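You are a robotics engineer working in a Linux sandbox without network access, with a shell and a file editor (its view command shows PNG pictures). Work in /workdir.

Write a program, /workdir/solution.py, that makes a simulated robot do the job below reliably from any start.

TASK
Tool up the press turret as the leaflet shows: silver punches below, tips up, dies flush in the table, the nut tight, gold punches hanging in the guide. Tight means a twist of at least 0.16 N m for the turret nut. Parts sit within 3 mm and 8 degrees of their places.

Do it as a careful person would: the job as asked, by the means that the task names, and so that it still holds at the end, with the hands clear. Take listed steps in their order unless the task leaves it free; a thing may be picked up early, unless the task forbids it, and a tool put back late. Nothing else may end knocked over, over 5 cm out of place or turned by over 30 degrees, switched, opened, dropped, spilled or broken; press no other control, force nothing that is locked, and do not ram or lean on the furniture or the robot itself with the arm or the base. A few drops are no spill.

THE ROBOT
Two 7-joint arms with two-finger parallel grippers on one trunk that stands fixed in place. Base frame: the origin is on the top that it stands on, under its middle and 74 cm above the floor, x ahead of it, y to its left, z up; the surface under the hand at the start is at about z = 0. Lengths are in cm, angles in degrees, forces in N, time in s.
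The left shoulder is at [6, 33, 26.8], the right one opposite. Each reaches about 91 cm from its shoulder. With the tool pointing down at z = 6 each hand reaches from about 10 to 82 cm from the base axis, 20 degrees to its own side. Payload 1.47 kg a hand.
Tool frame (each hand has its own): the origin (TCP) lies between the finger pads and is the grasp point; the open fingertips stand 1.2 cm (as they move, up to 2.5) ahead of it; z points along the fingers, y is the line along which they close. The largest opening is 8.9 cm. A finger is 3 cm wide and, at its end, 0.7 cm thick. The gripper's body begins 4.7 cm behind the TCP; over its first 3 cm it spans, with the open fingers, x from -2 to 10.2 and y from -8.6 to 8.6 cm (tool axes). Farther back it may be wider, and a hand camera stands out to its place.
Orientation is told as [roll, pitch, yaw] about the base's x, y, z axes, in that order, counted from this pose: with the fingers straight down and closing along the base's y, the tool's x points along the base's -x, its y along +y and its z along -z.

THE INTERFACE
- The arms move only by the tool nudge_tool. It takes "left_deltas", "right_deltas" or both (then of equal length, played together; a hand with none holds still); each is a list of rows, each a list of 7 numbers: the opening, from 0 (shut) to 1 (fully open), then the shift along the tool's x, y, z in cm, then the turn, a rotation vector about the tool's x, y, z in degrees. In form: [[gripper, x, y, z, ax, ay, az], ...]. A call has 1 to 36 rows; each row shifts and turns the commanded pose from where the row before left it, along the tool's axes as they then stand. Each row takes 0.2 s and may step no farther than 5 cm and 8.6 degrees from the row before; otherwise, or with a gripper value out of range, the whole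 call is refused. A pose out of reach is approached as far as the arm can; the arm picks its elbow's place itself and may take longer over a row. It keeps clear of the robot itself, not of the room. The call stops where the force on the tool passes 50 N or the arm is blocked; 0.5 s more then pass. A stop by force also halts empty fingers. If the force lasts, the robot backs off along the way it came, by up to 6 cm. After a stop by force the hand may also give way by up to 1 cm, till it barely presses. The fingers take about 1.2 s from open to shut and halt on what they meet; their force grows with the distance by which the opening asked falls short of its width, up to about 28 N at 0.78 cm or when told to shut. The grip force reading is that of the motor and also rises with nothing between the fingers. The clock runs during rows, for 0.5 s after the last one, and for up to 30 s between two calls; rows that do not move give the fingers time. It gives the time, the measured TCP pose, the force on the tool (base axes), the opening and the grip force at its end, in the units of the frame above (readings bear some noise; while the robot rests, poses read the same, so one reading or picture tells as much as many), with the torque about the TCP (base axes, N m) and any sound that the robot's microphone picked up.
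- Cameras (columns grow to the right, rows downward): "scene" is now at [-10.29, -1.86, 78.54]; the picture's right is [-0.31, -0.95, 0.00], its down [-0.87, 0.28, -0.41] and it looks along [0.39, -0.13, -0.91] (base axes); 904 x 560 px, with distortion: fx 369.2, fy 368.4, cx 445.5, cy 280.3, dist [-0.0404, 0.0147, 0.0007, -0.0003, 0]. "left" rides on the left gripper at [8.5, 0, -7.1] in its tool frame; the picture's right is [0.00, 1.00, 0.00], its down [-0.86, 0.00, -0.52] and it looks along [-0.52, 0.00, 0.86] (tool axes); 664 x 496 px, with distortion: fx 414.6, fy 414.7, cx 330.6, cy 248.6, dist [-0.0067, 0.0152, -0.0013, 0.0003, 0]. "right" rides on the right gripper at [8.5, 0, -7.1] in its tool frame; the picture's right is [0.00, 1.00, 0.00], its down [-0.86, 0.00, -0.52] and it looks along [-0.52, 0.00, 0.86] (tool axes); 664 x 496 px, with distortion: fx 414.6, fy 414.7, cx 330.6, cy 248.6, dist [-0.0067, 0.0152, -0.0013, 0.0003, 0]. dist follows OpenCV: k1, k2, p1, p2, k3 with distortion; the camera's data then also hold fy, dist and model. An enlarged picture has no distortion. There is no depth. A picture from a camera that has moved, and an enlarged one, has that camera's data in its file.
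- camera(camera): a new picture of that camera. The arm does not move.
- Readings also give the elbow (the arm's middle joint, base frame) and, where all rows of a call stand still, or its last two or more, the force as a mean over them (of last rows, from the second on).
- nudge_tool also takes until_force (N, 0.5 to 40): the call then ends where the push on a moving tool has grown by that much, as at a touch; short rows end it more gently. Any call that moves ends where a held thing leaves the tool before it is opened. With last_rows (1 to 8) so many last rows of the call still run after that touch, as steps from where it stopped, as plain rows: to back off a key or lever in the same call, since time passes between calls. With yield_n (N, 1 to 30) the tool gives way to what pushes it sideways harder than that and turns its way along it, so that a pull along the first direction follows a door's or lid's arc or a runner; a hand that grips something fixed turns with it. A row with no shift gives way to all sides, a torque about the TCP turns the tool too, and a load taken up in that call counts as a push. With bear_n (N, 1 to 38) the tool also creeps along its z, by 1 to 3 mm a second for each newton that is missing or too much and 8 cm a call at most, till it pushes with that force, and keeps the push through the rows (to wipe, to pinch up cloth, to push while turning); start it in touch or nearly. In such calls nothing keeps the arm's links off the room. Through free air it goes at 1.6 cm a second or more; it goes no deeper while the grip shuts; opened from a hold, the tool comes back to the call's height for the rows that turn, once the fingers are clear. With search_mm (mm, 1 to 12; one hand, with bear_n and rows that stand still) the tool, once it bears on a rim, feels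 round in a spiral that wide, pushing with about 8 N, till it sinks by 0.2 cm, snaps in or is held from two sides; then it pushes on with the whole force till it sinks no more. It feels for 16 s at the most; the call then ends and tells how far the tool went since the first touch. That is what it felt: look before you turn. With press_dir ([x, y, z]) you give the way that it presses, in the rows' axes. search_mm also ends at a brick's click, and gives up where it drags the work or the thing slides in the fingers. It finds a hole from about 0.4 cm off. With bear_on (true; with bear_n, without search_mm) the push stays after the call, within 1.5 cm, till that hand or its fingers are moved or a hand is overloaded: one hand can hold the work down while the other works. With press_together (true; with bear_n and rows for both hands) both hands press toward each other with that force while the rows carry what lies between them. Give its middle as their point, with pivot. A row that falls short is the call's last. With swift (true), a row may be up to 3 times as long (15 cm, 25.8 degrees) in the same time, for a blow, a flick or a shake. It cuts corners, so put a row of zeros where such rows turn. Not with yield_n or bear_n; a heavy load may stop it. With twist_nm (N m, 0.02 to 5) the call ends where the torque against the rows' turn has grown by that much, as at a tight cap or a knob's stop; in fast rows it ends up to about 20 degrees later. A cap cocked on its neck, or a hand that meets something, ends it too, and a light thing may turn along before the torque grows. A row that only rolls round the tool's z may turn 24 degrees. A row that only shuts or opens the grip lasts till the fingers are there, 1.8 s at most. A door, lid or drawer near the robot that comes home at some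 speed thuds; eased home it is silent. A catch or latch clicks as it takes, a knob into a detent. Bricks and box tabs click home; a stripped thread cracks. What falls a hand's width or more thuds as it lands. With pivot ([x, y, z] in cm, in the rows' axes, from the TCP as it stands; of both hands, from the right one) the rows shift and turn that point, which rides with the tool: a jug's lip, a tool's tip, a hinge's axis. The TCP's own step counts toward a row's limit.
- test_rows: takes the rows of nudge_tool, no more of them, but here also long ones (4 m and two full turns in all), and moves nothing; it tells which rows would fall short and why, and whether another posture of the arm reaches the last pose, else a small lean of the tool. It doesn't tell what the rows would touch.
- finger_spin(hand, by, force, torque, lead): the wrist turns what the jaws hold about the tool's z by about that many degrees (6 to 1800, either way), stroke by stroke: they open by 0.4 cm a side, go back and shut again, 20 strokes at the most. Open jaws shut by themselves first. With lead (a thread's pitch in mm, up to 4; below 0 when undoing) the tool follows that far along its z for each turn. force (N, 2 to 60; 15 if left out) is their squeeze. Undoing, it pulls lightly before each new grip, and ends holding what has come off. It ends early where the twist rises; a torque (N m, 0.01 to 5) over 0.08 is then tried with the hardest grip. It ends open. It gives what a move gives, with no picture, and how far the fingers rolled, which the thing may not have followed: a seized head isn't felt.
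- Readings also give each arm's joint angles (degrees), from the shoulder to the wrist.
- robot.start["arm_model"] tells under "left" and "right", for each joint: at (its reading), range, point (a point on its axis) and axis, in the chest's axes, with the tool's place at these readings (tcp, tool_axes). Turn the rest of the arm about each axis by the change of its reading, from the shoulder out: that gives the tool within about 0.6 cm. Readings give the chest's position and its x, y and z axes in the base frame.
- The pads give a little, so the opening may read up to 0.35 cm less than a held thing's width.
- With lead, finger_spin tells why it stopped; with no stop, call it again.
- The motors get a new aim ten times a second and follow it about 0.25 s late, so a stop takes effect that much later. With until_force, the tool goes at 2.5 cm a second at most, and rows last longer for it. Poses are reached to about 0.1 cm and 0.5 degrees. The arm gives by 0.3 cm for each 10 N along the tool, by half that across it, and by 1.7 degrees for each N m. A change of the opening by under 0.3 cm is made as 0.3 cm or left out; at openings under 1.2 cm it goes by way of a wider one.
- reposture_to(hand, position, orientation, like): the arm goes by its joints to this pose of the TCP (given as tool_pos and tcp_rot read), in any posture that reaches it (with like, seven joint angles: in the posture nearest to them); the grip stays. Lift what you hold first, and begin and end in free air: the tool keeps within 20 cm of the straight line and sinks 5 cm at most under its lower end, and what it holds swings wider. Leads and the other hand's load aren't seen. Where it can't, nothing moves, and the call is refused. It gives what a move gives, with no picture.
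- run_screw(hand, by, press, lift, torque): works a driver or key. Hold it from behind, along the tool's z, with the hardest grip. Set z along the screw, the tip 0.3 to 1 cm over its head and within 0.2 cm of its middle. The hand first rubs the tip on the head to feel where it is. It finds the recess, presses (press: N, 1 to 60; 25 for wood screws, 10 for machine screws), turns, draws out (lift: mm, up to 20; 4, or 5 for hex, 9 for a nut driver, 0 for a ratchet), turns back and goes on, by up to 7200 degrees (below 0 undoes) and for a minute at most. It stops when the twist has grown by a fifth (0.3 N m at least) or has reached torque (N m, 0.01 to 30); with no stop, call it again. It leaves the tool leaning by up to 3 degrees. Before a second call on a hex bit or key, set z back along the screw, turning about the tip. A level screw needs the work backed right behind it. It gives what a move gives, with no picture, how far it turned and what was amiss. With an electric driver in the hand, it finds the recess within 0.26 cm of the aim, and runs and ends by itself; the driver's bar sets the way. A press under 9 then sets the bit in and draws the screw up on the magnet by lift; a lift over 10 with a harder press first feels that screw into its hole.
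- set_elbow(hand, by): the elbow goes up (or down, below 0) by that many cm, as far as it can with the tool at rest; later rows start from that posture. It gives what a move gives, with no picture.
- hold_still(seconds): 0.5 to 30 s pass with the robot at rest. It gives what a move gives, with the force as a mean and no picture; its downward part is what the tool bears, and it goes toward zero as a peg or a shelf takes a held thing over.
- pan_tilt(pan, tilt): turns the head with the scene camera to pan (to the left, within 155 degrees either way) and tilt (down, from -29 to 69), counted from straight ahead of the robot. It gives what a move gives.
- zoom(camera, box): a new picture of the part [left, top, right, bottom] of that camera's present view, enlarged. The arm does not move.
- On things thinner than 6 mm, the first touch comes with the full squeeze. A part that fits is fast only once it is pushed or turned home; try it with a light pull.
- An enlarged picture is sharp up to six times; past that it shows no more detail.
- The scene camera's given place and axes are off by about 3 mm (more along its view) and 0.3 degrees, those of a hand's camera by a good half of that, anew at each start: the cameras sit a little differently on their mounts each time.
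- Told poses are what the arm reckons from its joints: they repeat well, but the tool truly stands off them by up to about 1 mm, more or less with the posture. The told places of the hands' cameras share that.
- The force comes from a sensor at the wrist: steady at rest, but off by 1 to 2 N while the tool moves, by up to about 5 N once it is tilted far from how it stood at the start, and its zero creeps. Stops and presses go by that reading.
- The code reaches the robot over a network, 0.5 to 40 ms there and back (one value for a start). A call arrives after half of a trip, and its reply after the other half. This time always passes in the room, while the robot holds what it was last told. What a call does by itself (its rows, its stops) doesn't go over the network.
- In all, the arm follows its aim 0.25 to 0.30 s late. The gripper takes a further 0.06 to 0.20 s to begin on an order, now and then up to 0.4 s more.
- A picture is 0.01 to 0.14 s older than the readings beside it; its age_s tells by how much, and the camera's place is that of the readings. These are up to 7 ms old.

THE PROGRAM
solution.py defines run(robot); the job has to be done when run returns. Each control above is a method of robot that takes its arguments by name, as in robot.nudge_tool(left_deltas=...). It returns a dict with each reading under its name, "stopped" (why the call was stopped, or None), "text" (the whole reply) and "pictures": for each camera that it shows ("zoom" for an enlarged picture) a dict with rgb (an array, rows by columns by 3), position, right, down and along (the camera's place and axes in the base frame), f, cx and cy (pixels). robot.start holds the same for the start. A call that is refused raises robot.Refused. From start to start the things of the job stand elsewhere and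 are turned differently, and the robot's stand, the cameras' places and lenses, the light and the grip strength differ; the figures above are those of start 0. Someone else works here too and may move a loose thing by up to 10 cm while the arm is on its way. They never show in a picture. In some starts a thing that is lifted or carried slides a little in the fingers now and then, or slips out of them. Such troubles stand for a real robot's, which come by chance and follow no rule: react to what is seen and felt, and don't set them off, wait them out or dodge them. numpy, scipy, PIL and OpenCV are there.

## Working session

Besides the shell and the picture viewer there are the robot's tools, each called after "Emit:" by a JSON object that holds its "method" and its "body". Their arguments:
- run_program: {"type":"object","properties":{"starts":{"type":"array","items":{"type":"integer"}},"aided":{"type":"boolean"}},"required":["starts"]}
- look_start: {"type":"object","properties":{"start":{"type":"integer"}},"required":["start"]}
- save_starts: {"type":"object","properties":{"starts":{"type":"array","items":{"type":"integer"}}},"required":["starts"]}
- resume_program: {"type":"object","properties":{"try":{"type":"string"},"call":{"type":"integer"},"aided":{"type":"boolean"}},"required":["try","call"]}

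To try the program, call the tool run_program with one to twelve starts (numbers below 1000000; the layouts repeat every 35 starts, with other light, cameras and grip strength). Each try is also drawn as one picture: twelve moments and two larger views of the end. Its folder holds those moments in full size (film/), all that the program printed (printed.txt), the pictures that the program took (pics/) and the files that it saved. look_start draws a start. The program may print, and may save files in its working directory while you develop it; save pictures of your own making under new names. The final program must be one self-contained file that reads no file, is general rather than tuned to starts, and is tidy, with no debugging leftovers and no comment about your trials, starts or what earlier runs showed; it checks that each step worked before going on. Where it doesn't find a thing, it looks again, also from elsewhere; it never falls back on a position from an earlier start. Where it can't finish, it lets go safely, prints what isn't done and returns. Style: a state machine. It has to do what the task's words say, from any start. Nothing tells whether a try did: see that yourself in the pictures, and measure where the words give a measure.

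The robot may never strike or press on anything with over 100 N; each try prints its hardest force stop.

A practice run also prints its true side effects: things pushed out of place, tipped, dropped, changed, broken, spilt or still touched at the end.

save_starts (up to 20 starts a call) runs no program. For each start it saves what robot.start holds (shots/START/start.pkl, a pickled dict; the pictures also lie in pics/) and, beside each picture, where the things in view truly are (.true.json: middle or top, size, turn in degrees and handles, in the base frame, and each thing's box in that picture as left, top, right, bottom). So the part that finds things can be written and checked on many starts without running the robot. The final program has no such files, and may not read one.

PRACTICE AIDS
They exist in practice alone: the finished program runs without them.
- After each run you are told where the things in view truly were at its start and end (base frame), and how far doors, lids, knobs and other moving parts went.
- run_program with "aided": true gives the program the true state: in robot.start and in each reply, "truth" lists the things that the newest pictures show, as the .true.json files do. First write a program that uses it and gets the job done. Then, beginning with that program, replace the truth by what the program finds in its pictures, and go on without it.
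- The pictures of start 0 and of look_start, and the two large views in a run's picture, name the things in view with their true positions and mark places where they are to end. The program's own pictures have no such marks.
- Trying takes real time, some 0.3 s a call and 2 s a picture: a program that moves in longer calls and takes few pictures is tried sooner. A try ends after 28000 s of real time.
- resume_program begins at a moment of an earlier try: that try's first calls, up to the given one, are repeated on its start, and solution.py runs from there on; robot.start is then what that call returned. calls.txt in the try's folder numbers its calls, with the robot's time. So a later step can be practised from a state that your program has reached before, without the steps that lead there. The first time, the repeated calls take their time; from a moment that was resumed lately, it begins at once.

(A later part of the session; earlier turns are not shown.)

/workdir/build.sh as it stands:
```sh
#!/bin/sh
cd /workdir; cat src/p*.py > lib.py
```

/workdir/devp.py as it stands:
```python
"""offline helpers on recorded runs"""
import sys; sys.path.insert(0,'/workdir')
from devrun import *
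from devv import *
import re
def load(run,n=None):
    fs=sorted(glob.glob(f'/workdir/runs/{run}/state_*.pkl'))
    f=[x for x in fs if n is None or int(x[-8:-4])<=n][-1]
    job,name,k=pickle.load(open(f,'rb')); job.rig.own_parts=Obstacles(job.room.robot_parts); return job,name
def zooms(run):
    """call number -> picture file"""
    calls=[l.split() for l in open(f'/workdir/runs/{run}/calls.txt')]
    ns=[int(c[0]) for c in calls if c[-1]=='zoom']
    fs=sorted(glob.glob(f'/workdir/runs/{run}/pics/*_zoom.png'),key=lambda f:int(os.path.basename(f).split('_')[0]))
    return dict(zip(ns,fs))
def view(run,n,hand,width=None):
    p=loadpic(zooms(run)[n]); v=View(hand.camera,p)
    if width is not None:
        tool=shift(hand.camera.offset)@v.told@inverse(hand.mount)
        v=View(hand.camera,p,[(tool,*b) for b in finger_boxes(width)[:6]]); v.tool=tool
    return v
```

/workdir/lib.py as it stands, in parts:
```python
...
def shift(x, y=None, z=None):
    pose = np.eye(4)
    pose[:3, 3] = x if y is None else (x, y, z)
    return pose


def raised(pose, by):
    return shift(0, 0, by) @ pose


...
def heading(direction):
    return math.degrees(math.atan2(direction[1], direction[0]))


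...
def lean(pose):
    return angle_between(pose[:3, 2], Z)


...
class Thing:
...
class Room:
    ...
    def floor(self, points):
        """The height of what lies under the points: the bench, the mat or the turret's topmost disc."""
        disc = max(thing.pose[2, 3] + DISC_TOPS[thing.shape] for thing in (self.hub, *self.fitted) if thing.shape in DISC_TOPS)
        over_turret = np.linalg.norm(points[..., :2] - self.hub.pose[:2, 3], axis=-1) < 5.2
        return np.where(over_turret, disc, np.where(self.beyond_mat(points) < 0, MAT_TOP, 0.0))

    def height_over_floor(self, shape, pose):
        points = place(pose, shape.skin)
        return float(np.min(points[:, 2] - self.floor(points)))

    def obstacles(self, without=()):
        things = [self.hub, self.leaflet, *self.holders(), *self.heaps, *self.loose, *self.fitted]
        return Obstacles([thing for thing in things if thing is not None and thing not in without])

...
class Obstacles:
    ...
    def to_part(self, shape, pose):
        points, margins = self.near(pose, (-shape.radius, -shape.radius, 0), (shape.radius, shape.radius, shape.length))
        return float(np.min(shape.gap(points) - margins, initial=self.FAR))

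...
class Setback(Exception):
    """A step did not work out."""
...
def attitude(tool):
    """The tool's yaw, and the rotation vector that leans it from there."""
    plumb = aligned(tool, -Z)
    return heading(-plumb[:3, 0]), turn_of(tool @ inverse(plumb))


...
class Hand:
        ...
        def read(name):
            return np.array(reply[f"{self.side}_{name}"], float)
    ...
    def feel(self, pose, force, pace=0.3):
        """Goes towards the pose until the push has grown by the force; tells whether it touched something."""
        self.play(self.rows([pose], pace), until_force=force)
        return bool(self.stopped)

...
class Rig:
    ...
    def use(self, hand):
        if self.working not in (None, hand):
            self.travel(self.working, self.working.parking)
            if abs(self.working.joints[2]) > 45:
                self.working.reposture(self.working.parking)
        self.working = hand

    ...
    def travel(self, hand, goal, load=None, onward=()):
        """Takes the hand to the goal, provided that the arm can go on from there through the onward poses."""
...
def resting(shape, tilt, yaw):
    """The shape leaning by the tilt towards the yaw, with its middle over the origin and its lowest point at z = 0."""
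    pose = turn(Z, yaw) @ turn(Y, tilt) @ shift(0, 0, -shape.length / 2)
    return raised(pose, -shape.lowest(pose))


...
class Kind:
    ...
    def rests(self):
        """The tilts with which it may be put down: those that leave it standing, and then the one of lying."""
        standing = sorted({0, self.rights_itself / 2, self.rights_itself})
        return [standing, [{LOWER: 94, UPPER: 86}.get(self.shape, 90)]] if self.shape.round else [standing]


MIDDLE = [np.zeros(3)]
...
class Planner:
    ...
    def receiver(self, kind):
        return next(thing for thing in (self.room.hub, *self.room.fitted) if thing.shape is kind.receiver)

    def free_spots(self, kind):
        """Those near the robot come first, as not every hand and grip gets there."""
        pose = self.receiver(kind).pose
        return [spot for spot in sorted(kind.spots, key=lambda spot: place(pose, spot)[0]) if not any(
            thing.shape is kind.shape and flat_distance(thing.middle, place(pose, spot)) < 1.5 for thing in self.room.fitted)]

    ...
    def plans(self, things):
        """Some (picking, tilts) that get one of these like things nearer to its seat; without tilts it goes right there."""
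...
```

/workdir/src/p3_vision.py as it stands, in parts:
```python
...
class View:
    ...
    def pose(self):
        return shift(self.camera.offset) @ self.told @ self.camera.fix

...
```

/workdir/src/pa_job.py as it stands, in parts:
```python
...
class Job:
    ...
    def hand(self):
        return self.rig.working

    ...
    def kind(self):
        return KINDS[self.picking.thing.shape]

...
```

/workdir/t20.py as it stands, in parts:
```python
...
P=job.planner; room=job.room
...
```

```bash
            raise Setback(f"the {kind.shape.name} has left its place between the fingers")
        mouth = place(receiver.pose @ self.seat, kind.entry * Z) + 2.5 * np.vstack([np.eye(3), -np.eye(3)])
        views = [hand.look(np.vstack([surroundings(held.shape, hand.pose @ held.pose, 1.2), mouth]))]
        before, seen = held.pose, in_fingers(held, hand, views)
        if seen.score < 0.25:
            raise Setback(f"the {kind.shape.name} is not to be made out in the fingers")
        held.pose = inverse(hand.pose) @ seen.pose
        if np.linalg.norm(place(held.pose, held.shape.skin) - place(before, held.shape.skin), axis=1).max() > 0.45:
            return self.carry
        self.goal = receiver.pose @ self.seat
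        if kind.spots is STATIONS:
            seen = fit(receiver.shape, receiver.pose, views, (0.08, 0.08, 0.02, 0.05, 0.05, 0.5), reaches=WIDE)
            if seen.score < 0.15:
                raise Setback(f"the {receiver.shape.name} is not to be made out")
            self.goal = seen.pose @ self.seat
        return self.insert

    def over_goal(self, height):
        """The tool's pose with the held part this high over its seat."""
        return raised(self.goal, height) @ inverse(self.held.pose)

    def height(self):
        return (self.hand.pose @ self.held.pose)[2, 3] - self.goal[2, 3]

    def insert(self):
        """Comes down in stages, each of which makes up for what the joints' friction has left of the one before."""
        kind, hand = self.kind, self.hand
        drop = kind.drop(inverse(self.held.pose))
        far_enough = THREAD_LENGTH + 0.3 if kind.shape is NUT else max(drop + 0.25, 0.7)
        for height in (1.0, 0.6, 0.3):
            hand.move(self.over_goal(kind.entry + height), pace=0.5)
        if kind.entry < 3 or not hand.feel(self.over_goal(drop + 0.8), 14, pace=0.4):
            hand.feel(self.over_goal(drop or -0.1), 6 if kind.shape is NUT else 12, pace=0.15)
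        if self.height() > far_enough and hand.holds(kind.width) and self.tries > 2:
            hand.play(hand.still(4), bear_n=12, search_mm=3, press_dir=(-hand.pose[2, :3]).tolist())
        if not hand.holds(kind.width):
            raise Setback(f"the {kind.shape.name} has slipped from the fingers")
        if self.height() > far_enough:
            hand.move(raised(hand.pose, kind.entry + HOVER - self.height()), pace=0.8)
            return self.line_up
        return self.tighten if kind.shape is NUT else self.release

    def tighten(self):
        hand, start = self.hand, self.hand.pose[2, 3]
        self.held = None
        for _ in range(8):
            hand.note(self.robot.finger_spin(hand=hand.side, by=900, lead=THREAD_PITCH, torque=TIGHT))
            if hand.stopped or start - hand.pose[2, 3] > THREAD_LENGTH + 0.1:
                break
        self.nut_tight = "twist" in (hand.stopped or "")
        return self.release

    def regrip_nut(self):
        """Goes on with a nut that is on its stud.  One that has jammed short of its seat is first undone by a turn."""
        nut = next(thing for thing in self.room.loose if thing.shape is NUT)
        hand, kind = self.picking.hand, self.kind
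        height = nut.pose[2, 3] - self.goal[2, 3]
        tool = raised(self.goal, height) @ self.picking.grip
        self.rig.use(hand)
        hand.opening = kind.width + 2
        self.rig.travel(hand, raised(tool, 4), onward=[tool])
        if hand.feel(tool, 6):
            raise Setback("the fingers met something on their way to the nut")
        hand.settle(tool, 0.05)
        hand.grip(0)
        self.room.loose.remove(nut)
        if self.nut_tight and height > SEATED:
            hand.note(self.robot.finger_spin(hand=hand.side, by=-360, lead=-THREAD_PITCH, torque=2 * TIGHT))
        return self.tighten

    def let_go(self):
        hand = self.hand
        hand.grip(min(hand.width, self.picking.width) + RELEASE_GAP)
        self.held = None
        hand.move(shift(2.5 * way_in(hand.pose)) @ hand.pose, raised(hand.pose, 6), pace=1.2)

    def release(self):
        self.let_go()
        self.tries = 0
        return self.check

    def check(self):
        """Sees whether the part has gone home."""
        kind, seat = self.kind, self.planner.receiver(self.kind).pose @ self.seat
        thing, height = over_seat(kind, self.goal, [self.hand.look(surroundings(kind.shape, self.goal, 1.2))])
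        if thing is None or height > SEATED:
            self.hand.rise()
            views = self.rig.look_round(Thing(kind.shape, seat).middle, kind.shape.radius + 3, slope=24)
            thing, height = over_seat(kind, seat, views)
        if thing and height <= SEATED and (self.nut_tight or kind.shape is not NUT):
            self.room.fitted.append(Thing(kind.shape, seat @ turn(Z, turn_of(inverse(seat) @ thing.pose)[2])))
            return self.choose
        if thing and kind.shape is DIE and self.tries < 2:
            return self.press
        raise Setback(f"the {kind.shape.name} is not home")

    def press(self):
        """Pushes a die that has stuck on its way down flush, with the shut fingers."""
        hand, kind = self.picking.hand, self.kind
        tool = raised(self.goal @ self.picking.grip, kind.drop(self.picking.grip) - 0.15)
        self.tries += 1
        self.rig.use(hand)
        hand.opening = 0
        self.rig.travel(hand, raised(tool, 3))
        hand.feel(tool, 25, pace=0.15)
        hand.opening = kind.width + RELEASE_GAP
        hand.move(raised(tool, 6), pace=1.2, rest=3)
        return self.check

    # ----- putting it down, to take it better

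    def set_aside(self):
        kind, hand, held, planner = self.kind, self.hand, self.held, self.planner
        seen = in_fingers(held, hand, [hand.look(surroundings(held.shape, hand.pose @ held.pose, 2.5))],
                          1.2 if hand.holds(kind.width) else 3.6)
        if seen.score > 0.35:
            held.pose = inverse(hand.pose) @ seen.pose
        self.setbacks += 0.25
        finders = [planner.stagings] * (kind.shape is next(iter(self.to_fit()))) + [planner.settings]
        choices = sorted(kind.rests(), key=lambda tilts: tilts != self.tilts)
        for tool, pose in itertools.chain(*(itertools.islice(find(kind, inverse(held.pose), hand, tilts), 5)
                                            for find in finders for tilts in choices)):
            with contextlib.suppress(NoWay):
                self.rig.travel(hand, raised(tool, 2.0 if seen.score > 0.35 else 5.0), held, onward=[tool])
                hand.feel(raised(tool, -0.6), 4, pace=0.12)
                self.let_go()
                hand.rise()
                found = examine(self.rig, Thing(kind.shape, pose).middle, [kind.shape])
                if found is None:
                    raise Setback(f"the {kind.shape.name} did not stay where it was put")
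                self.room.loose.append(found)
                return self.choose if self.setbacks <= MOST_SETBACKS else self.give_up
        self.put_down()
        raise Setback(f"there was no good place for the {kind.shape.name}")

    def put_down(self):
        """Lowers the held part onto a free place just as it is held."""
        hand = self.hand
        for spot in self.planner.free_places()[:8]:
            with contextlib.suppress(NoWay):
                middle = place(hand.pose, self.held.middle)
                self.rig.travel(hand, shift(spot + 9 * Z - middle) @ hand.pose, self.held)
                break
        hand.feel(raised(hand.pose, -hand.pose[2, 3]), 5)
        self.let_go()

    # ----- troubles, and the end

    def still_held(self):
        """Whether the part is between the fingers at all, once these have come to rest."""
        if self.held:
            self.hand.grip(self.hand.opening)
            if not self.hand.holds(FULL_OPENING, 0.5):
                self.held = None
        return self.held is not None

    def recover(self):
        """Gets the hand free and empty, and then looks at everything anew."""
        hand = self.hand
        if len(self.calibrated) < 2:
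            self.rig.working = None
            return self.prepare
        if self.still_held():
            pose, hub = hand.pose @ self.held.pose, self.room.hub
            under = HUB.length + MAT_TOP if flat_distance(pose[:3, 3], hub.middle) < 2 else self.room.floor(pose[:3, 3])
            hand.feel(raised(hand.pose, max(0.5, under + 2 - self.held.shape.lowest(pose))), 20, pace=0.5)
        if self.still_held():
            self.tilts = None
            return self.set_aside
        if hand:
            hand.opening = max(hand.width, hand.opening)
            hand.rise()
        return self.search

    def inspect(self):
        """With the hands clear of it, the turret has to show the parts on its top in their seats."""
        self.hand.rise()
        views = self.rig.look_round(self.planner.receiver(KINDS[UPPER]).middle, 7.0, slope=24)
        for fitted in [thing for thing in self.room.fitted if thing.shape is UPPER]:
            thing, height = over_seat(KINDS[UPPER], fitted.pose, views)
            if thing is None or height > SEATED:
                self.room.fitted.remove(fitted)
                raise Setback("an upper punch is not home")
        self.rig.use(None)
        return self.report

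    def give_up(self):
        if self.still_held():
            self.put_down()
        if self.hand:
            self.hand.rise()
        self.rig.use(None)
        return self.report

    def report(self):
        left = ", ".join(f"{count} x {shape.name}" for shape, count in self.to_fit().items())
        print(f"Not done: {left} not fitted." if left else "The turret is tooled up.")


def run(robot):
    job = Job(robot)
    state = job.prepare
    while state:
        state = job.step(state)
E
./build.sh; python3 -c "import lib"; grep -n 'snap(' lib.py; cat t20.py | head -40
```

```text
from devrun import *
job,name,n=pickle.load(open('runs/017_start1/state_0111.pkl','rb')); attach(job,None)
P=job.planner; room=job.room
dy=float(sys.argv[1])
for t in (room.hub,room.mat,room.leaflet,*room.loose,*room.heaps): t.pose=shift(0,dy,0)@t.pose
for kind in LEAFLET_ORDER:
    for k in range(len(kind.spots)):
        t0=time.time()
        things=[t for t in room.loose if t.shape is kind.shape]
        o=P.direct(things)
        if not o:
            print(kind.shape.name,'no direct',things[0].middle,round(lean(things[0].pose)),time.time()-t0); 
            th=things[0]; room.loose.remove(th); room.fitted.append(Thing(kind.shape,P.receiver(kind).pose@shift(P.free_spots(kind)[0]+kind.seat*Z),0.05)); continue
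        e,p=o[0]; grip=p.grip
        room.loose.remove(p.thing)
        s=next(s for spot in P.free_spots(kind) if (s:=P.seatings(kind,spot,grip,p.hand)))
        print(kind.shape.name,p.thing.middle,'lean %.0f'%lean(p.thing.pose),p.hand.side,'e %.1f'%e,'grip',grip[:3,3],'slant %.0f'%angle_between(grip[:3,2],-Z),'drop %.2f'%kind.drop(grip),'seat e %.1f'%s[0][0],s[0][3][:3,3],'yaw %.0f'%attitude(s[0][2])[0],'t %.1f'%(time.time()-t0))
        job.rig.working=p.hand
        room.fitted.append(Thing(kind.shape,P.receiver(kind).pose@s[0][3],0.05))
```

```bash
cd /workdir; python3 - <<'E'
f='src/pa_job.py'; s=open(f).read()
a=s.index('        hand, kind = self.picking.hand, self.kind\n        height = nut.pose'); b=s.index('        if hand.feel(tool, 6):')
s=s[:a]+'''        hand, kind = self.picking.hand, self.kind
        seatings = self.planner.seatings(kind, MIDDLE[0], self.picking.grip, hand)
        if not seatings:
            raise Setback("the hand does not get to the nut on its stud")
        _, _, tool, self.seat = seatings[0]
        self.goal = self.room.hub.pose @ self.seat
        height = nut.pose[2, 3] - self.goal[2, 3]
        tool = raised(tool, height)
        self.rig.use(hand)
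        hand.opening = kind.width + 2
        self.rig.travel(hand, raised(tool, 4), onward=[tool])
'''+s[b:]
open(f,'w').write(s)
E
./build.sh; python3 t20.py 0 | cut -c1-170; cat > t34.py <<'E'
from devp import *
job,_=load('022_start1',917); P=job.planner; room=job.room; room.vacant=[]
for h in job.rig.hands: h.barred=[]
th=room.loose[0]; print(th.middle,lean(th.pose),heading(th.pose[:3,2]))
t=time.time(); pl=P.plans([th]); print(time.time()-t)
for p,tl in pl: print(p.hand.side,p.width,p.opening,attitude(p.tool),p.tool[:3,3],tl)
E
python3 t34.py
```

```text
lower punch [36.83 12.81  4.3 ] lean 0 left e 3.5 grip [-1.23  0.    5.75] slant 18 drop 0.00 seat e 1.7 [ 1.15 -3.55  1.6 ] yaw 0 t 1.8
lower punch [34.3  -9.07  4.32] lean 0 right e 1.2 grip [-0.91  0.    5.61] slant 25 drop 0.00 seat e 0.7 [-3.02 -2.19  1.6 ] yaw -52 t 0.5
lower punch [31.29  5.35  4.31] lean 0 left e 1.7 grip [-0.91  0.    5.61] slant 25 drop 0.00 seat e 0.9 [3.73 0.   1.6 ] yaw 90 t 0.4
lower punch [33.6  -1.57  4.31] lean 0 right e 1.2 grip [-0.91  0.    5.61] slant 25 drop 0.00 seat e 0.7 [-3.02  2.19  1.6 ] yaw -127 t 0.3
lower punch [20.83 18.54  4.26] lean 0 right e 0.9 grip [-0.91  0.    5.61] slant 25 drop 0.00 seat e 0.8 [1.15 3.55 1.6 ] yaw 165 t 0.3
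die table [ 37.29 -26.47   4.44] lean 0 right e 2.1 grip [ 0.23 -0.31  8.08] slant 9 drop 0.52 seat e 1.6 [0.  0.  5.8] yaw -180 t 0.4
die [41.62 -3.68  1.74] lean 1 left e 1.4 grip [-0.26  0.    3.51] slant 6 drop 1.07 seat e 0.6 [-3.02  2.19  1.2 ] yaw 17 t 0.4
die [18.92 12.24  1.74] lean 1 right e 1.0 grip [-0.26  0.    3.51] slant 6 drop 1.07 seat e 0.4 [1.15 3.55 1.2 ] yaw -51 t 0.3
die [25.42  6.05  1.77] lean 0 left e 2.2 grip [-0.26  0.    3.51] slant 6 drop 1.07 seat e 0.6 [-3.02 -2.19  1.2 ] yaw 92 t 0.2
die [43.76 -8.34  1.41] lean 28 left e 6.4 grip [-0.2   0.    3.62] slant 15 drop 1.12 seat e 0.9 [3.73 0.   1.2 ] yaw -126 t 0.7
die no direct [ 43.74 -13.61   1.4 ] 29 0.4971015453338623
punch guide [ 37.26 -40.17   2.68] lean 0 right e 1.1 grip [-0.    0.    4.73] slant 0 drop 0.00 seat e 0.5 [ 0.  0. 13.] yaw -105 t 0.3
nut [ 38.4  -12.97   1.77] lean 0 right e 0.1 grip [-0.    0.    3.03] slant 0 drop 0.00 seat e 0.1 [ 0.   0.  16.6] yaw -127 t 0.2
upper punch [ 33.89 -16.98   4.21] lean 0 right e 0.6 grip [-0.    0.    8.17] slant 0 drop 0.27 seat e 0.4 [ 3.73  0.   -3.8 ] yaw -162 t 1.0
upper punch [ 25.09 -24.67   4.25] lean 0 left e 2.0 grip [-0.    0.    8.17] slant 0 drop 0.27 seat e 0.8 [ 1.15 -3.55 -3.8 ] yaw 123 t 0.9
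upper punch [ 20.8  -25.04   4.24] lean 0 left e 1.7 grip [-0.65  0.    8.22] slant 15 drop 0.52 seat e 0.8 [ 1.15  3.55 -3.8 ] yaw 93 t 1.5
upper punch [ 28.47 -40.93   4.26] lean 0 left e 1.9 grip [-0.65  0.    8.22] slant 15 drop 0.52 seat e 0.7 [-3.02 -2.19 -3.8 ] yaw -124 t 1.0
upper punch [ 19.06 -36.27   4.2 ] lean 0 left e 2.4 grip [-1.26  0.    7.73] slant 30 drop 1.12 seat e 0.5 [-3.02  2.19 -3.8 ] yaw 161 t 1.2
[ 26.43 -26.3    1.58] 84.64756988528687 2.3017159274904744
2.3609671592712402
left 1.9 3.9 (-177.69828407250955, array([-0.39,  9.64,  0.  ])) [ 23.32 -26.43   3.73] [86]
left 1.9 3.9 (2.3017159274904744, array([-0.39,  9.64, -0.  ])) [ 23.32 -26.43   3.73] [86]
left 1.9 3.9 (-177.69828407250955, array([-0.39,  9.64,  0.  ])) [ 23.91 -26.41   3.79] [86]
```

```bash
cd /workdir; cat > t35.py <<'E'
from devp import *
rng=np.random.default_rng(int(sys.argv[1])); N=int(sys.argv[2]); names=sys.argv[3].split(',')
res=collections.Counter()
for it in range(N):
    run=rng.choice(['022_start1','022_start4','022_start13','022_start17']); job,_=load(run,104 if run!='022_start13' else 130); P=job.planner; room=job.room; room.vacant=[]
    dy=rng.choice([0,10,20,30])-(room.hub.pose[1,3]+13)
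    for t in (room.hub,room.mat,room.leaflet,*room.loose,*room.heaps): t.pose=shift(0,dy,0)@t.pose
    shape=vars(lib)[rng.choice(names)]; kind=KINDS[shape]
    for k in LEAFLET_ORDER:
        if k is kind: break
        room.loose=[t for t in room.loose if t.shape is not k.shape]
        for spot in k.spots: room.fitted.append(Thing(k.shape,P.receiver(k).pose@shift(spot+k.seat*Z)))
    mine=[t for t in room.loose if t.shape is shape]; room.loose=[t for t in room.loose if t.shape is not shape]
    # the last of its kind; which station is left follows the usual order
    for spot in P.free_spots(kind)[:-1]: room.fitted.append(Thing(shape,P.receiver(kind).pose@shift(spot+kind.seat*Z)))
    ob=room.obstacles()
    while 1:
        p=mine[rng.integers(len(mine))].middle*(1,1,0)+np.r_[rng.normal(0,4,2),0]
        tilt=kind.rests()[-1][0] if shape is not NUT or rng.random()<.5 else 180
        pose=shift(p+room.floor(p)*Z)@resting(shape,tilt,rng.uniform(0,360))
        if room.floor(p)<1 and abs(room.height_over_floor(shape,pose))<0.1 and ob.to_part(shape,pose)>-0.1 and p[0]<47: break
    th=Thing(shape,pose,0.15); room.loose.append(th); t=time.time(); pl=P.plans([th])
    how='none' if not pl else 'direct' if pl[0][1] is None else ('other ' if pl[0][0].thing is not th else '')+f'via {pl[0][1]} w{pl[0][0].width}'
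    res[shape.name,how]+=1
    if how=='none' or time.time()-t>15: print(shape.name,'hub y %.0f'%room.hub.pose[1,3],th.middle-room.hub.pose[:3,3],'tilt',tilt,'dir %.0f'%heading(pose[:3,2]),how,'%.0f s'%(time.time()-t),flush=True)
for k,v in sorted(res.items()): print(k,v)
E
(timeout 560 python3 t35.py 1 70 LOWER,UPPER > tmp/o1 2>&1 &) ; timeout 560 python3 t35.py 2 50 DIE,NUT > tmp/o2 2>&1; sleep 5; cat tmp/o1 tmp/o2
```

```text
Traceback (most recent call last):
  File "/workdir/t35.py", line 18, in <module>
    p=mine[rng.integers(len(mine))].middle*(1,1,0)+np.r_[rng.normal(0,4,2),0]
           ~~~~~~~~~~~~^^^^^^^^^^^
  File "numpy/random/_generator.pyx", line 677, in numpy.random._generator.Generator.integers
  File "numpy/random/_bounded_integers.pyx", line 1334, in numpy.random._bounded_integers._rand_int64
ValueError: high <= 0
Traceback (most recent call last):
  File "/workdir/t35.py", line 18, in <module>
    p=mine[rng.integers(len(mine))].middle*(1,1,0)+np.r_[rng.normal(0,4,2),0]
           ~~~~~~~~~~~~^^^^^^^^^^^
  File "numpy/random/_generator.pyx", line 677, in numpy.random._generator.Generator.integers
  File "numpy/random/_bounded_integers.pyx", line 1334, in numpy.random._bounded_integers._rand_int64
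ValueError: high <= 0
```

```bash
cd /workdir && cat t35.py && cat devp.py && ls runs | tail -20 && wc -l src/*.py
```

```text
from devp import *
rng=np.random.default_rng(int(sys.argv[1])); N=int(sys.argv[2]); names=sys.argv[3].split(',')
res=collections.Counter()
for it in range(N):
    run=rng.choice(['022_start1','022_start4','022_start13','022_start17']); job,_=load(run,104 if run!='022_start13' else 130); P=job.planner; room=job.room; room.vacant=[]
    dy=rng.choice([0,10,20,30])-(room.hub.pose[1,3]+13)
    for t in (room.hub,room.mat,room.leaflet,*room.loose,*room.heaps): t.pose=shift(0,dy,0)@t.pose
    shape=vars(lib)[rng.choice(names)]; kind=KINDS[shape]
    for k in LEAFLET_ORDER:
        if k is kind: break
        room.loose=[t for t in room.loose if t.shape is not k.shape]
        for spot in k.spots: room.fitted.append(Thing(k.shape,P.receiver(k).pose@shift(spot+k.seat*Z)))
    mine=[t for t in room.loose if t.shape is shape]; room.loose=[t for t in room.loose if t.shape is not shape]
    # the last of its kind; which station is left follows the usual order
    for spot in P.free_spots(kind)[:-1]: room.fitted.append(Thing(shape,P.receiver(kind).pose@shift(spot+kind.seat*Z)))
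    ob=room.obstacles()
    while 1:
        p=mine[rng.integers(len(mine))].middle*(1,1,0)+np.r_[rng.normal(0,4,2),0]
        tilt=kind.rests()[-1][0] if shape is not NUT or rng.random()<.5 else 180
        pose=shift(p+room.floor(p)*Z)@resting(shape,tilt,rng.uniform(0,360))
        if room.floor(p)<1 and abs(room.height_over_floor(shape,pose))<0.1 and ob.to_part(shape,pose)>-0.1 and p[0]<47: break
    th=Thing(shape,pose,0.15); room.loose.append(th); t=time.time(); pl=P.plans([th])
    how='none' if not pl else 'direct' if pl[0][1] is None else ('other ' if pl[0][0].thing is not th else '')+f'via {pl[0][1]} w{pl[0][0].width}'
    res[shape.name,how]+=1
    if how=='none' or time.time()-t>15: print(shape.name,'hub y %.0f'%room.hub.pose[1,3],th.middle-room.hub.pose[:3,3],'tilt',tilt,'dir %.0f'%heading(pose[:3,2]),how,'%.0f s'%(time.time()-t),flush=True)
for k,v in sorted(res.items()): print(k,v)
"""offline helpers on recorded runs"""
import sys; sys.path.insert(0,'/workdir')
from devrun import *
from devv import *
import re
def load(run,n=None):
    fs=sorted(glob.glob(f'/workdir/runs/{run}/state_*.pkl'))
    f=[x for x in fs if n is None or int(x[-8:-4])<=n][-1]
    job,name,k=pickle.load(open(f,'rb')); job.rig.own_parts=Obstacles(job.room.robot_parts); return job,name
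def zooms(run):
    """call number -> picture file"""
    calls=[l.split() for l in open(f'/workdir/runs/{run}/calls.txt')]
    ns=[int(c[0]) for c in calls if c[-1]=='zoom']
    fs=sorted(glob.glob(f'/workdir/runs/{run}/pics/*_zoom.png'),key=lambda f:int(os.path.basename(f).split('_')[0]))
    return dict(zip(ns,fs))
def view(run,n,hand,width=None):
    p=loadpic(zooms(run)[n]); v=View(hand.camera,p)
    if width is not None:
        tool=shift(hand.camera.offset)@v.told@inverse(hand.mount)
        v=View(hand.camera,p,[(tool,*b) for b in finger_boxes(width)[:6]]); v.tool=tool
    return v
016_start11
016_start12
016_start13
016_start14
016_start15
016_start22
016_start24
016_start28
016_start33
016_start4
016_start5
017_start1
018_start1
019_start1
020_start1
021_start1
022_start1
022_start13
022_start17
022_start4
   17 src/p0_head.py
   78 src/p1_geom.py
  161 src/p2_shapes.py
  250 src/p3_vision.py
  100 src/p4_arm.py
   90 src/p5_room.py
  161 src/p6_hand.py
  122 src/p7_rig.py
  268 src/p8_find.py
  286 src/p9_plan.py
  379 src/pa_job.py
 1912 total
```

```bash
cd /workdir && cat src/p0_head.py src/p1_geom.py src/p2_shapes.py src/p5_room.py
```

```text
"""Tool up the press turret as its leaflet shows.

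Lengths are in cm and angles in degrees; a pose is a 4 x 4 matrix.  A part's frame has its origin in the middle of
the face that it stands on in the finished turret, and its z axis up.
"""
import collections
import contextlib
import copy
import functools
import itertools
import math
from dataclasses import dataclass, field

import cv2
import numpy as np
from scipy.spatial.transform import Rotation

# ---------------------------------------------------------------------------------------------------------------------
# Poses
# ---------------------------------------------------------------------------------------------------------------------

X, Y, Z = np.eye(3)


def unit(v):
    return v / max(np.linalg.norm(v), 1e-12)


def shift(x, y=None, z=None):
    pose = np.eye(4)
    pose[:3, 3] = x if y is None else (x, y, z)
    return pose


def raised(pose, by):
    return shift(0, 0, by) @ pose


def turn(axis, degrees=1.0):
    """The turn about the origin by the rotation vector axis * degrees."""
    pose = np.eye(4)
    pose[:3, :3] = cv2.Rodrigues(np.radians(degrees) * np.asarray(axis, float))[0]
    return pose


def turn_of(pose):
    return Rotation.from_matrix(pose[:3, :3]).as_rotvec(degrees=True)


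def inverse(pose):
    return np.linalg.inv(pose)


def place(pose, points):
    return np.asarray(points) @ pose[:3, :3].T + pose[:3, 3]


def placed(pose, origin):
    """The pose with the same axes and another origin."""
    return shift(np.asarray(origin) - pose[:3, 3]) @ pose


def heading(direction):
    return math.degrees(math.atan2(direction[1], direction[0]))


def towards(degrees):
    return np.array([math.cos(math.radians(degrees)), math.sin(math.radians(degrees)), 0.0])


def wrap(degrees, period=360.0):
    return (degrees + period / 2) % period - period / 2


def angle_between(a, b):
    return math.degrees(math.atan2(np.linalg.norm(np.cross(a, b)), np.dot(a, b)))


def lean(pose):
    return angle_between(pose[:3, 2], Z)


def aligned(pose, axis):
    """The pose turned about its origin, by the shortest way, till its z lies along the axis."""
    swing = turn(unit(np.cross(pose[:3, 2], axis)), angle_between(pose[:3, 2], axis))
    return placed(swing @ pose, pose[:3, 3])


def flat_distance(a, b):
    return float(np.hypot(a[0] - b[0], a[1] - b[1]))


DOWN = turn(Y, 180)                                     # the tool's axes with the fingers straight down


# ---------------------------------------------------------------------------------------------------------------------
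# The parts and the fixtures, as solids whose edges can be drawn into a picture
# ---------------------------------------------------------------------------------------------------------------------

STATIONS = [3.73 * towards(72 * k) for k in range(5)]


def circle(x, y, radius, z, spacing):
    a = np.linspace(0, 2 * np.pi, max(10, int(2 * np.pi * radius / spacing)), endpoint=False)
    return (np.c_[x + radius * np.cos(a), y + radius * np.sin(a), np.full(len(a), z)],
            np.c_[-np.sin(a), np.cos(a), np.zeros(len(a))])


def line(start, end, spacing):
    step = np.subtract(end, start)
    count = max(1, round(np.linalg.norm(step) / spacing))
    return start + np.outer((np.arange(count) + 0.5) / count, step), np.tile(unit(step), (count, 1))


def polygon(corners):
    corners = np.array(corners, float)
    return list(zip(corners, np.roll(corners, -1, axis=0)))


def pentagon(apothem, z):
    return polygon([apothem / math.cos(math.pi / 5) * towards(36 + 72 * k) + z * Z for k in range(5)])


def centred(*rims):
    return [(0, 0, radius, z) for radius, z in rims]


def at_stations(*rims):
    return [(x, y, radius, z) for x, y, _ in STATIONS for radius, z in rims]


@dataclass(eq=False)
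class Shape:
    """A turned solid with the outline [(radius, height)], sharp rims [(x, y, radius, height)] and straight edges."""
    name: str
    outline: list
    rims: list = field(default_factory=list)
    lines: list = field(default_factory=list)
    spacing: float = 0.12                               # between the points that stand for its edges
    round: bool = True                                  # it looks the same however it is turned about its axis

    def __post_init__(self):
        self.radii, self.heights = np.array(self.outline, float).T
        self.heights = self.heights + 1e-5 * np.arange(len(self.heights))
        self.length, self.radius = self.heights[-1], self.radii.max()
        self.drawings = {}

    def skin(self):
        """Points all over the solid."""
        corners = np.array([(0, self.heights[0]), *self.outline, (0, self.length)])
        spacing = 0.45 if self.radius < 5.7 else 1.5
        profile = [corners[1:-1]] + [line(a, b, spacing)[0] for a, b in zip(corners, corners[1:])]
        return np.vstack([circle(0, 0, radius, z, max(spacing, radius / 6))[0] for radius, z in np.vstack(profile)])

    def gap(self, points):
        """How far the points, given in the solid's frame, are outside it."""
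        radius, z = np.hypot(points[..., :1], points[..., 1:2]), points[..., 2:]
        outward = np.maximum(radius - np.maximum(self.radii[:-1], self.radii[1:]), 0)
        return np.hypot(outward, np.maximum(np.maximum(self.heights[:-1] - z, z - self.heights[1:]), 0)).min(axis=-1)

    def lowest(self, pose):
        """The height of the solid's lowest point."""
        along = pose[2, 2]
        return pose[2, 3] + np.min(self.heights * along - self.radii * math.sqrt(max(0.0, 1 - along * along)))

    def drawing(self, spacing):
        if spacing not in self.drawings:
            curves = [circle(*rim, spacing) for rim in self.rims] + [line(*ends, spacing) for ends in self.lines]
            self.drawings[spacing] = [np.vstack(part) for part in zip(*curves)]
        return self.drawings[spacing]

    def edges(self, eye, spacing):
        """Points and tangents of the edges that are seen from the eye, all in the solid's frame."""
        curves = [self.drawing(spacing)]
        distance, bearing = math.hypot(eye[0], eye[1]), math.atan2(eye[1], eye[0])
        for (r0, z0), (r1, z1) in zip(self.outline, self.outline[1:]):
            if z1 - z0 < 0.25 or not self.round and max(r0, r1) < 1.5:
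                continue
            cosine = (r0 + (r1 - r0) / (z1 - z0) * (eye[2] - z0)) / max(distance, 1e-6)
            if abs(cosine) < 0.9:
                for a in (bearing - math.acos(cosine), bearing + math.acos(cosine)):
                    out = np.array([math.cos(a), math.sin(a), 0.0])
                    curves.append(line(r0 * out + z0 * Z, r1 * out + z1 * Z, spacing * 0.5))
        points, tangents = (np.vstack(part) for part in zip(*curves))
        sight = eye - points
        sight /= np.linalg.norm(sight, axis=1, keepdims=True)
        ray = points[:, None] + sight[:, None] * np.geomspace(0.2, 1.3 * self.length + self.radius, 20)[:, None]
        wall = np.interp(ray[..., 2], self.heights, self.radii, left=0, right=0)
        inside = (np.hypot(ray[..., 0], ray[..., 1]) < wall - 0.02) & (np.abs(ray[..., 2] - points[:, None, 2]) > 0.16)
        seen = ~inside.any(axis=1) & (np.abs(np.sum(sight * tangents, axis=1)) < 0.93)
        return points[seen], tangents[seen]


class Sheet(Shape):
    """A flat thing, known by its border."""

    def __init__(self, name, corners, rims=(), filled=False):
        reach = np.linalg.norm(corners, axis=1).max()
        super().__init__(name, [(reach, 0), (reach, np.max(corners, axis=0)[2])], list(rims), polygon(corners), 0.5, False)
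        if filled:
            sides = line(corners[0], corners[3], 1.0)[0], line(corners[1], corners[2], 1.0)[0]
            self.skin = np.vstack([line(a, b, 1.0)[0] for a, b in zip(*sides)])
        else:
            self.skin = np.vstack([line(a, b, 0.4)[0] for a, b in self.lines])

    def edges(self, eye, spacing):
        return self.drawing(spacing)


@functools.lru_cache(maxsize=None)
def upper_part(shape, height):
    """What is to be seen of a turned solid that is sunk into a hole up to this height."""
    outline = [(np.interp(height, shape.heights, shape.radii), height)] + [(r, z) for r, z in shape.outline if z > height]
    return Shape(shape.name, outline, [rim for rim in shape.rims if rim[3] >= height])


def upended(shape, name):
    top = shape.outline[-1][1]
    return Shape(name, [(r, top - z) for r, z in reversed(shape.outline)],
                 [(x, y, r, top - z) for x, y, r, z in shape.rims])


LOWER = Shape("lower punch",
              [(0.85, 0), (0.95, 0.1), (0.95, 0.9), (0.85, 1.0), (0.55, 1.0), (0.55, 1.3), (0.7, 1.45), (0.7, 4.75),
               (0.4, 5.25), (0.4, 6.72), (0.32, 6.8)],
              centred((0.85, 0), (0.95, 0.1), (0.95, 0.9), (0.85, 1.0), (0.7, 1.45), (0.33, 6.8)))
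UPPER = upended(LOWER, "upper punch")
DIE = Shape("die", [(1.12, 0), (1.2, 0.08), (1.2, 1.72), (1.12, 1.8)],
            centred((0.43, 0.12), (1.12, 0), (1.2, 0.08), (1.2, 1.72), (1.12, 1.8), (0.56, 1.8), (0.43, 1.68)))
NUT = Shape("nut", [(1.1, 0), (1.1, 0.4), (1.48, 0.4), (1.6, 0.52), (1.6, 1.68), (1.48, 1.8)],
            centred((0.62, 0), (1.1, 0), (1.1, 0.4), (1.59, 0.52), (1.59, 1.68), (1.48, 1.8), (0.62, 1.8)), spacing=0.15)
HUB = Shape("hub", [(5.6, 0), (5.6, 0.98), (5.2, 0.98), (5.2, 3.78), (1.7, 3.78), (1.7, 5.8), (1.2, 5.8), (1.2, 15.6),
                    (0.6, 16.4), (0.6, 18.6)],
            centred((5.6, 0.98), (5.2, 3.78)) + at_stations((1.09, 3.78), (0.99, 3.68)), spacing=0.25, round=False)
TABLE = Shape("die table", [(5.2, 0), (5.2, 2.87), (5.11, 3.0), (1.65, 3.0), (1.65, 7.06), (1.56, 7.2)],
              centred((5.2, 2.87), (5.11, 3.0), (1.65, 7.06), (1.56, 7.2)) + at_stations((1.33, 3.0), (1.24, 2.87)),
              pentagon(1.04, 7.2), spacing=0.25, round=False)
GUIDE = Shape("punch guide", [(5.2, 0), (5.2, 1.87), (5.11, 2.0), (1.65, 2.0), (1.65, 3.46), (1.56, 3.6)],
              centred((5.2, 1.87), (5.11, 2.0), (1.65, 3.46), (1.56, 3.6)) + at_stations((0.82, 2.0), (0.73, 1.87)),
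              pentagon(1.04, 3.6), spacing=0.25, round=False)
DISC_TOPS = {HUB: 4.0, TABLE: 3.0, GUIDE: 2.0}

MAT_HALF, MAT_TOP = np.array([13.0, 34.0]), 0.8
RING = Shape("ring", [(1.27, 0), (1.27, 0.8)], centred((1.27, 0.78), (1.0, 0.8)))
TUBE = Shape("tube", [(1.05, 0), (1.05, 3.6)], centred((1.05, 3.6), (0.78, 3.6)))
HOLDERS = [(shape, shift(-1.2, side * (10.5 + 5 * k), 0)) for shape, side in ((RING, 1), (TUBE, -1)) for k in range(5)]
MAT = Sheet("mat", [(*(MAT_HALF * signs), 0) for signs in ((1, 1), (-1, 1), (-1, -1), (1, -1))],
            [(*at[:2, 3], radius, z) for shape, at in HOLDERS for _, _, radius, z in shape.rims])
LEAFLET = Sheet("leaflet", [(0, 21, 0.3), (0, -21, 0.3), (15.1, -21, 26.4), (15.1, 21, 26.4)], filled=True)
PEDESTAL = Shape("pedestal", [(6.4, 0), (6.4, 18), (10, 20), (10, 33)])
MAST = Shape("mast", [(5.8, 0), (5.8, 70)])
HEAP = Shape("heap of cloth", [(0, 0), (0, 13)])
HEAP.skin = line((0, 0, 0), (0, 0, 13), 1.3)[0]


# ---------------------------------------------------------------------------------------------------------------------
# What stands where, and how near the robot comes to it
# ---------------------------------------------------------------------------------------------------------------------

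@dataclass(eq=False)
class Thing:
    shape: Shape
    pose: np.ndarray
    margin: float = 0.1                                 # by how much it may stand off that pose

    @property
    def middle(self):
        return place(self.pose, self.shape.length / 2 * Z)

    def gap(self, points):
        return self.shape.gap(place(inverse(self.pose), points))


class Room:
    def __init__(self, shoulders):
        self.robot_parts = [Thing(PEDESTAL, shift(x, y, 0), 0.8) for x, y, _ in shoulders] + [Thing(MAST, np.eye(4), 0.8)]
        self.mat = self.hub = self.leaflet = None
        self.loose, self.fitted, self.heaps = [], [], []
        self.vacant = []                                # places where a close look has shown no part

    def holders(self):
        return [Thing(shape, self.mat.pose @ at) for shape, at in HOLDERS]

    def beyond_mat(self, points):
        """How far the points are outside the mat, seen from above; below zero they are over it."""
        return (np.abs(place(inverse(self.mat.pose), points)[..., :2]) - MAT_HALF).max(axis=-1)

    def floor(self, points):
        """The height of what lies under the points: the bench, the mat or the turret's topmost disc."""
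        disc = max(thing.pose[2, 3] + DISC_TOPS[thing.shape] for thing in (self.hub, *self.fitted) if thing.shape in DISC_TOPS)
        over_turret = np.linalg.norm(points[..., :2] - self.hub.pose[:2, 3], axis=-1) < 5.2
        return np.where(over_turret, disc, np.where(self.beyond_mat(points) < 0, MAT_TOP, 0.0))

    def height_over_floor(self, shape, pose):
        points = place(pose, shape.skin)
        return float(np.min(points[:, 2] - self.floor(points)))

    def obstacles(self, without=()):
        things = [self.hub, self.leaflet, *self.holders(), *self.heaps, *self.loose, *self.fitted]
        return Obstacles([thing for thing in things if thing is not None and thing not in without])

    def fingers_over_floor(self, tool, width):
        """The least height of the gripper over the floor, while it shuts on a thing of this width."""
        opening = width + 1.2
        corners = place(tool, np.vstack([hand_boxes(round(gap, 1))[2] for gap in (opening, width)]))
        height = np.min(corners[:, 2] - np.maximum(self.floor(corners), MAT_TOP * (self.beyond_mat(corners) < 0.15)))
        if corners[:, 2].min() < MAT_TOP + 0.3:
            height = min(height, Obstacles([self.mat]).to_gripper(tool, opening) + self.mat.margin)
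        return float(height)


class Obstacles:
    """Things as a cloud of points.  All distances to it are cut off at FAR."""
    FAR = 3.0

    def __init__(self, things):
        self.points = np.vstack([place(thing.pose, thing.shape.skin) for thing in things]).astype(np.float32)
        self.margins = np.concatenate([np.full(len(thing.shape.skin), thing.margin, np.float32) for thing in things])

    def above(self, z):
        high = self.points[:, 2] > z
        self.points, self.margins = self.points[high], self.margins[high]
        return self

    def near(self, pose, low, high):
        local = (self.points - pose[:3, 3].astype(np.float32)) @ pose[:3, :3].astype(np.float32)
        inside = np.all((local > np.subtract(low, self.FAR)) & (local < np.add(high, self.FAR)), axis=1)
        return local[inside], self.margins[inside]

    def to_gripper(self, tool, opening):
        middles, halves, corners = hand_boxes(round(opening, 1))
        points, margins = self.near(tool, corners.min(axis=0), corners.max(axis=0))
        outside = np.maximum(np.abs(points[:, None] - middles) - halves, 0)
        return float(np.min(np.sqrt(np.einsum("nkc,nkc->nk", outside, outside).min(axis=1)) - margins, initial=self.FAR))

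    def to_part(self, shape, pose):
        points, margins = self.near(pose, (-shape.radius, -shape.radius, 0), (shape.radius, shape.radius, shape.length))
        return float(np.min(shape.gap(points) - margins, initial=self.FAR))

    def to_links(self, balls):
        high = self.points[:, 2] > balls[:, 2].min() - LINK_RADIUS - self.FAR
        gaps = np.linalg.norm(self.points[high, None] - balls.astype(np.float32), axis=2).min(axis=1) - self.margins[high]
        return float(np.min(gaps - LINK_RADIUS, initial=self.FAR))
```

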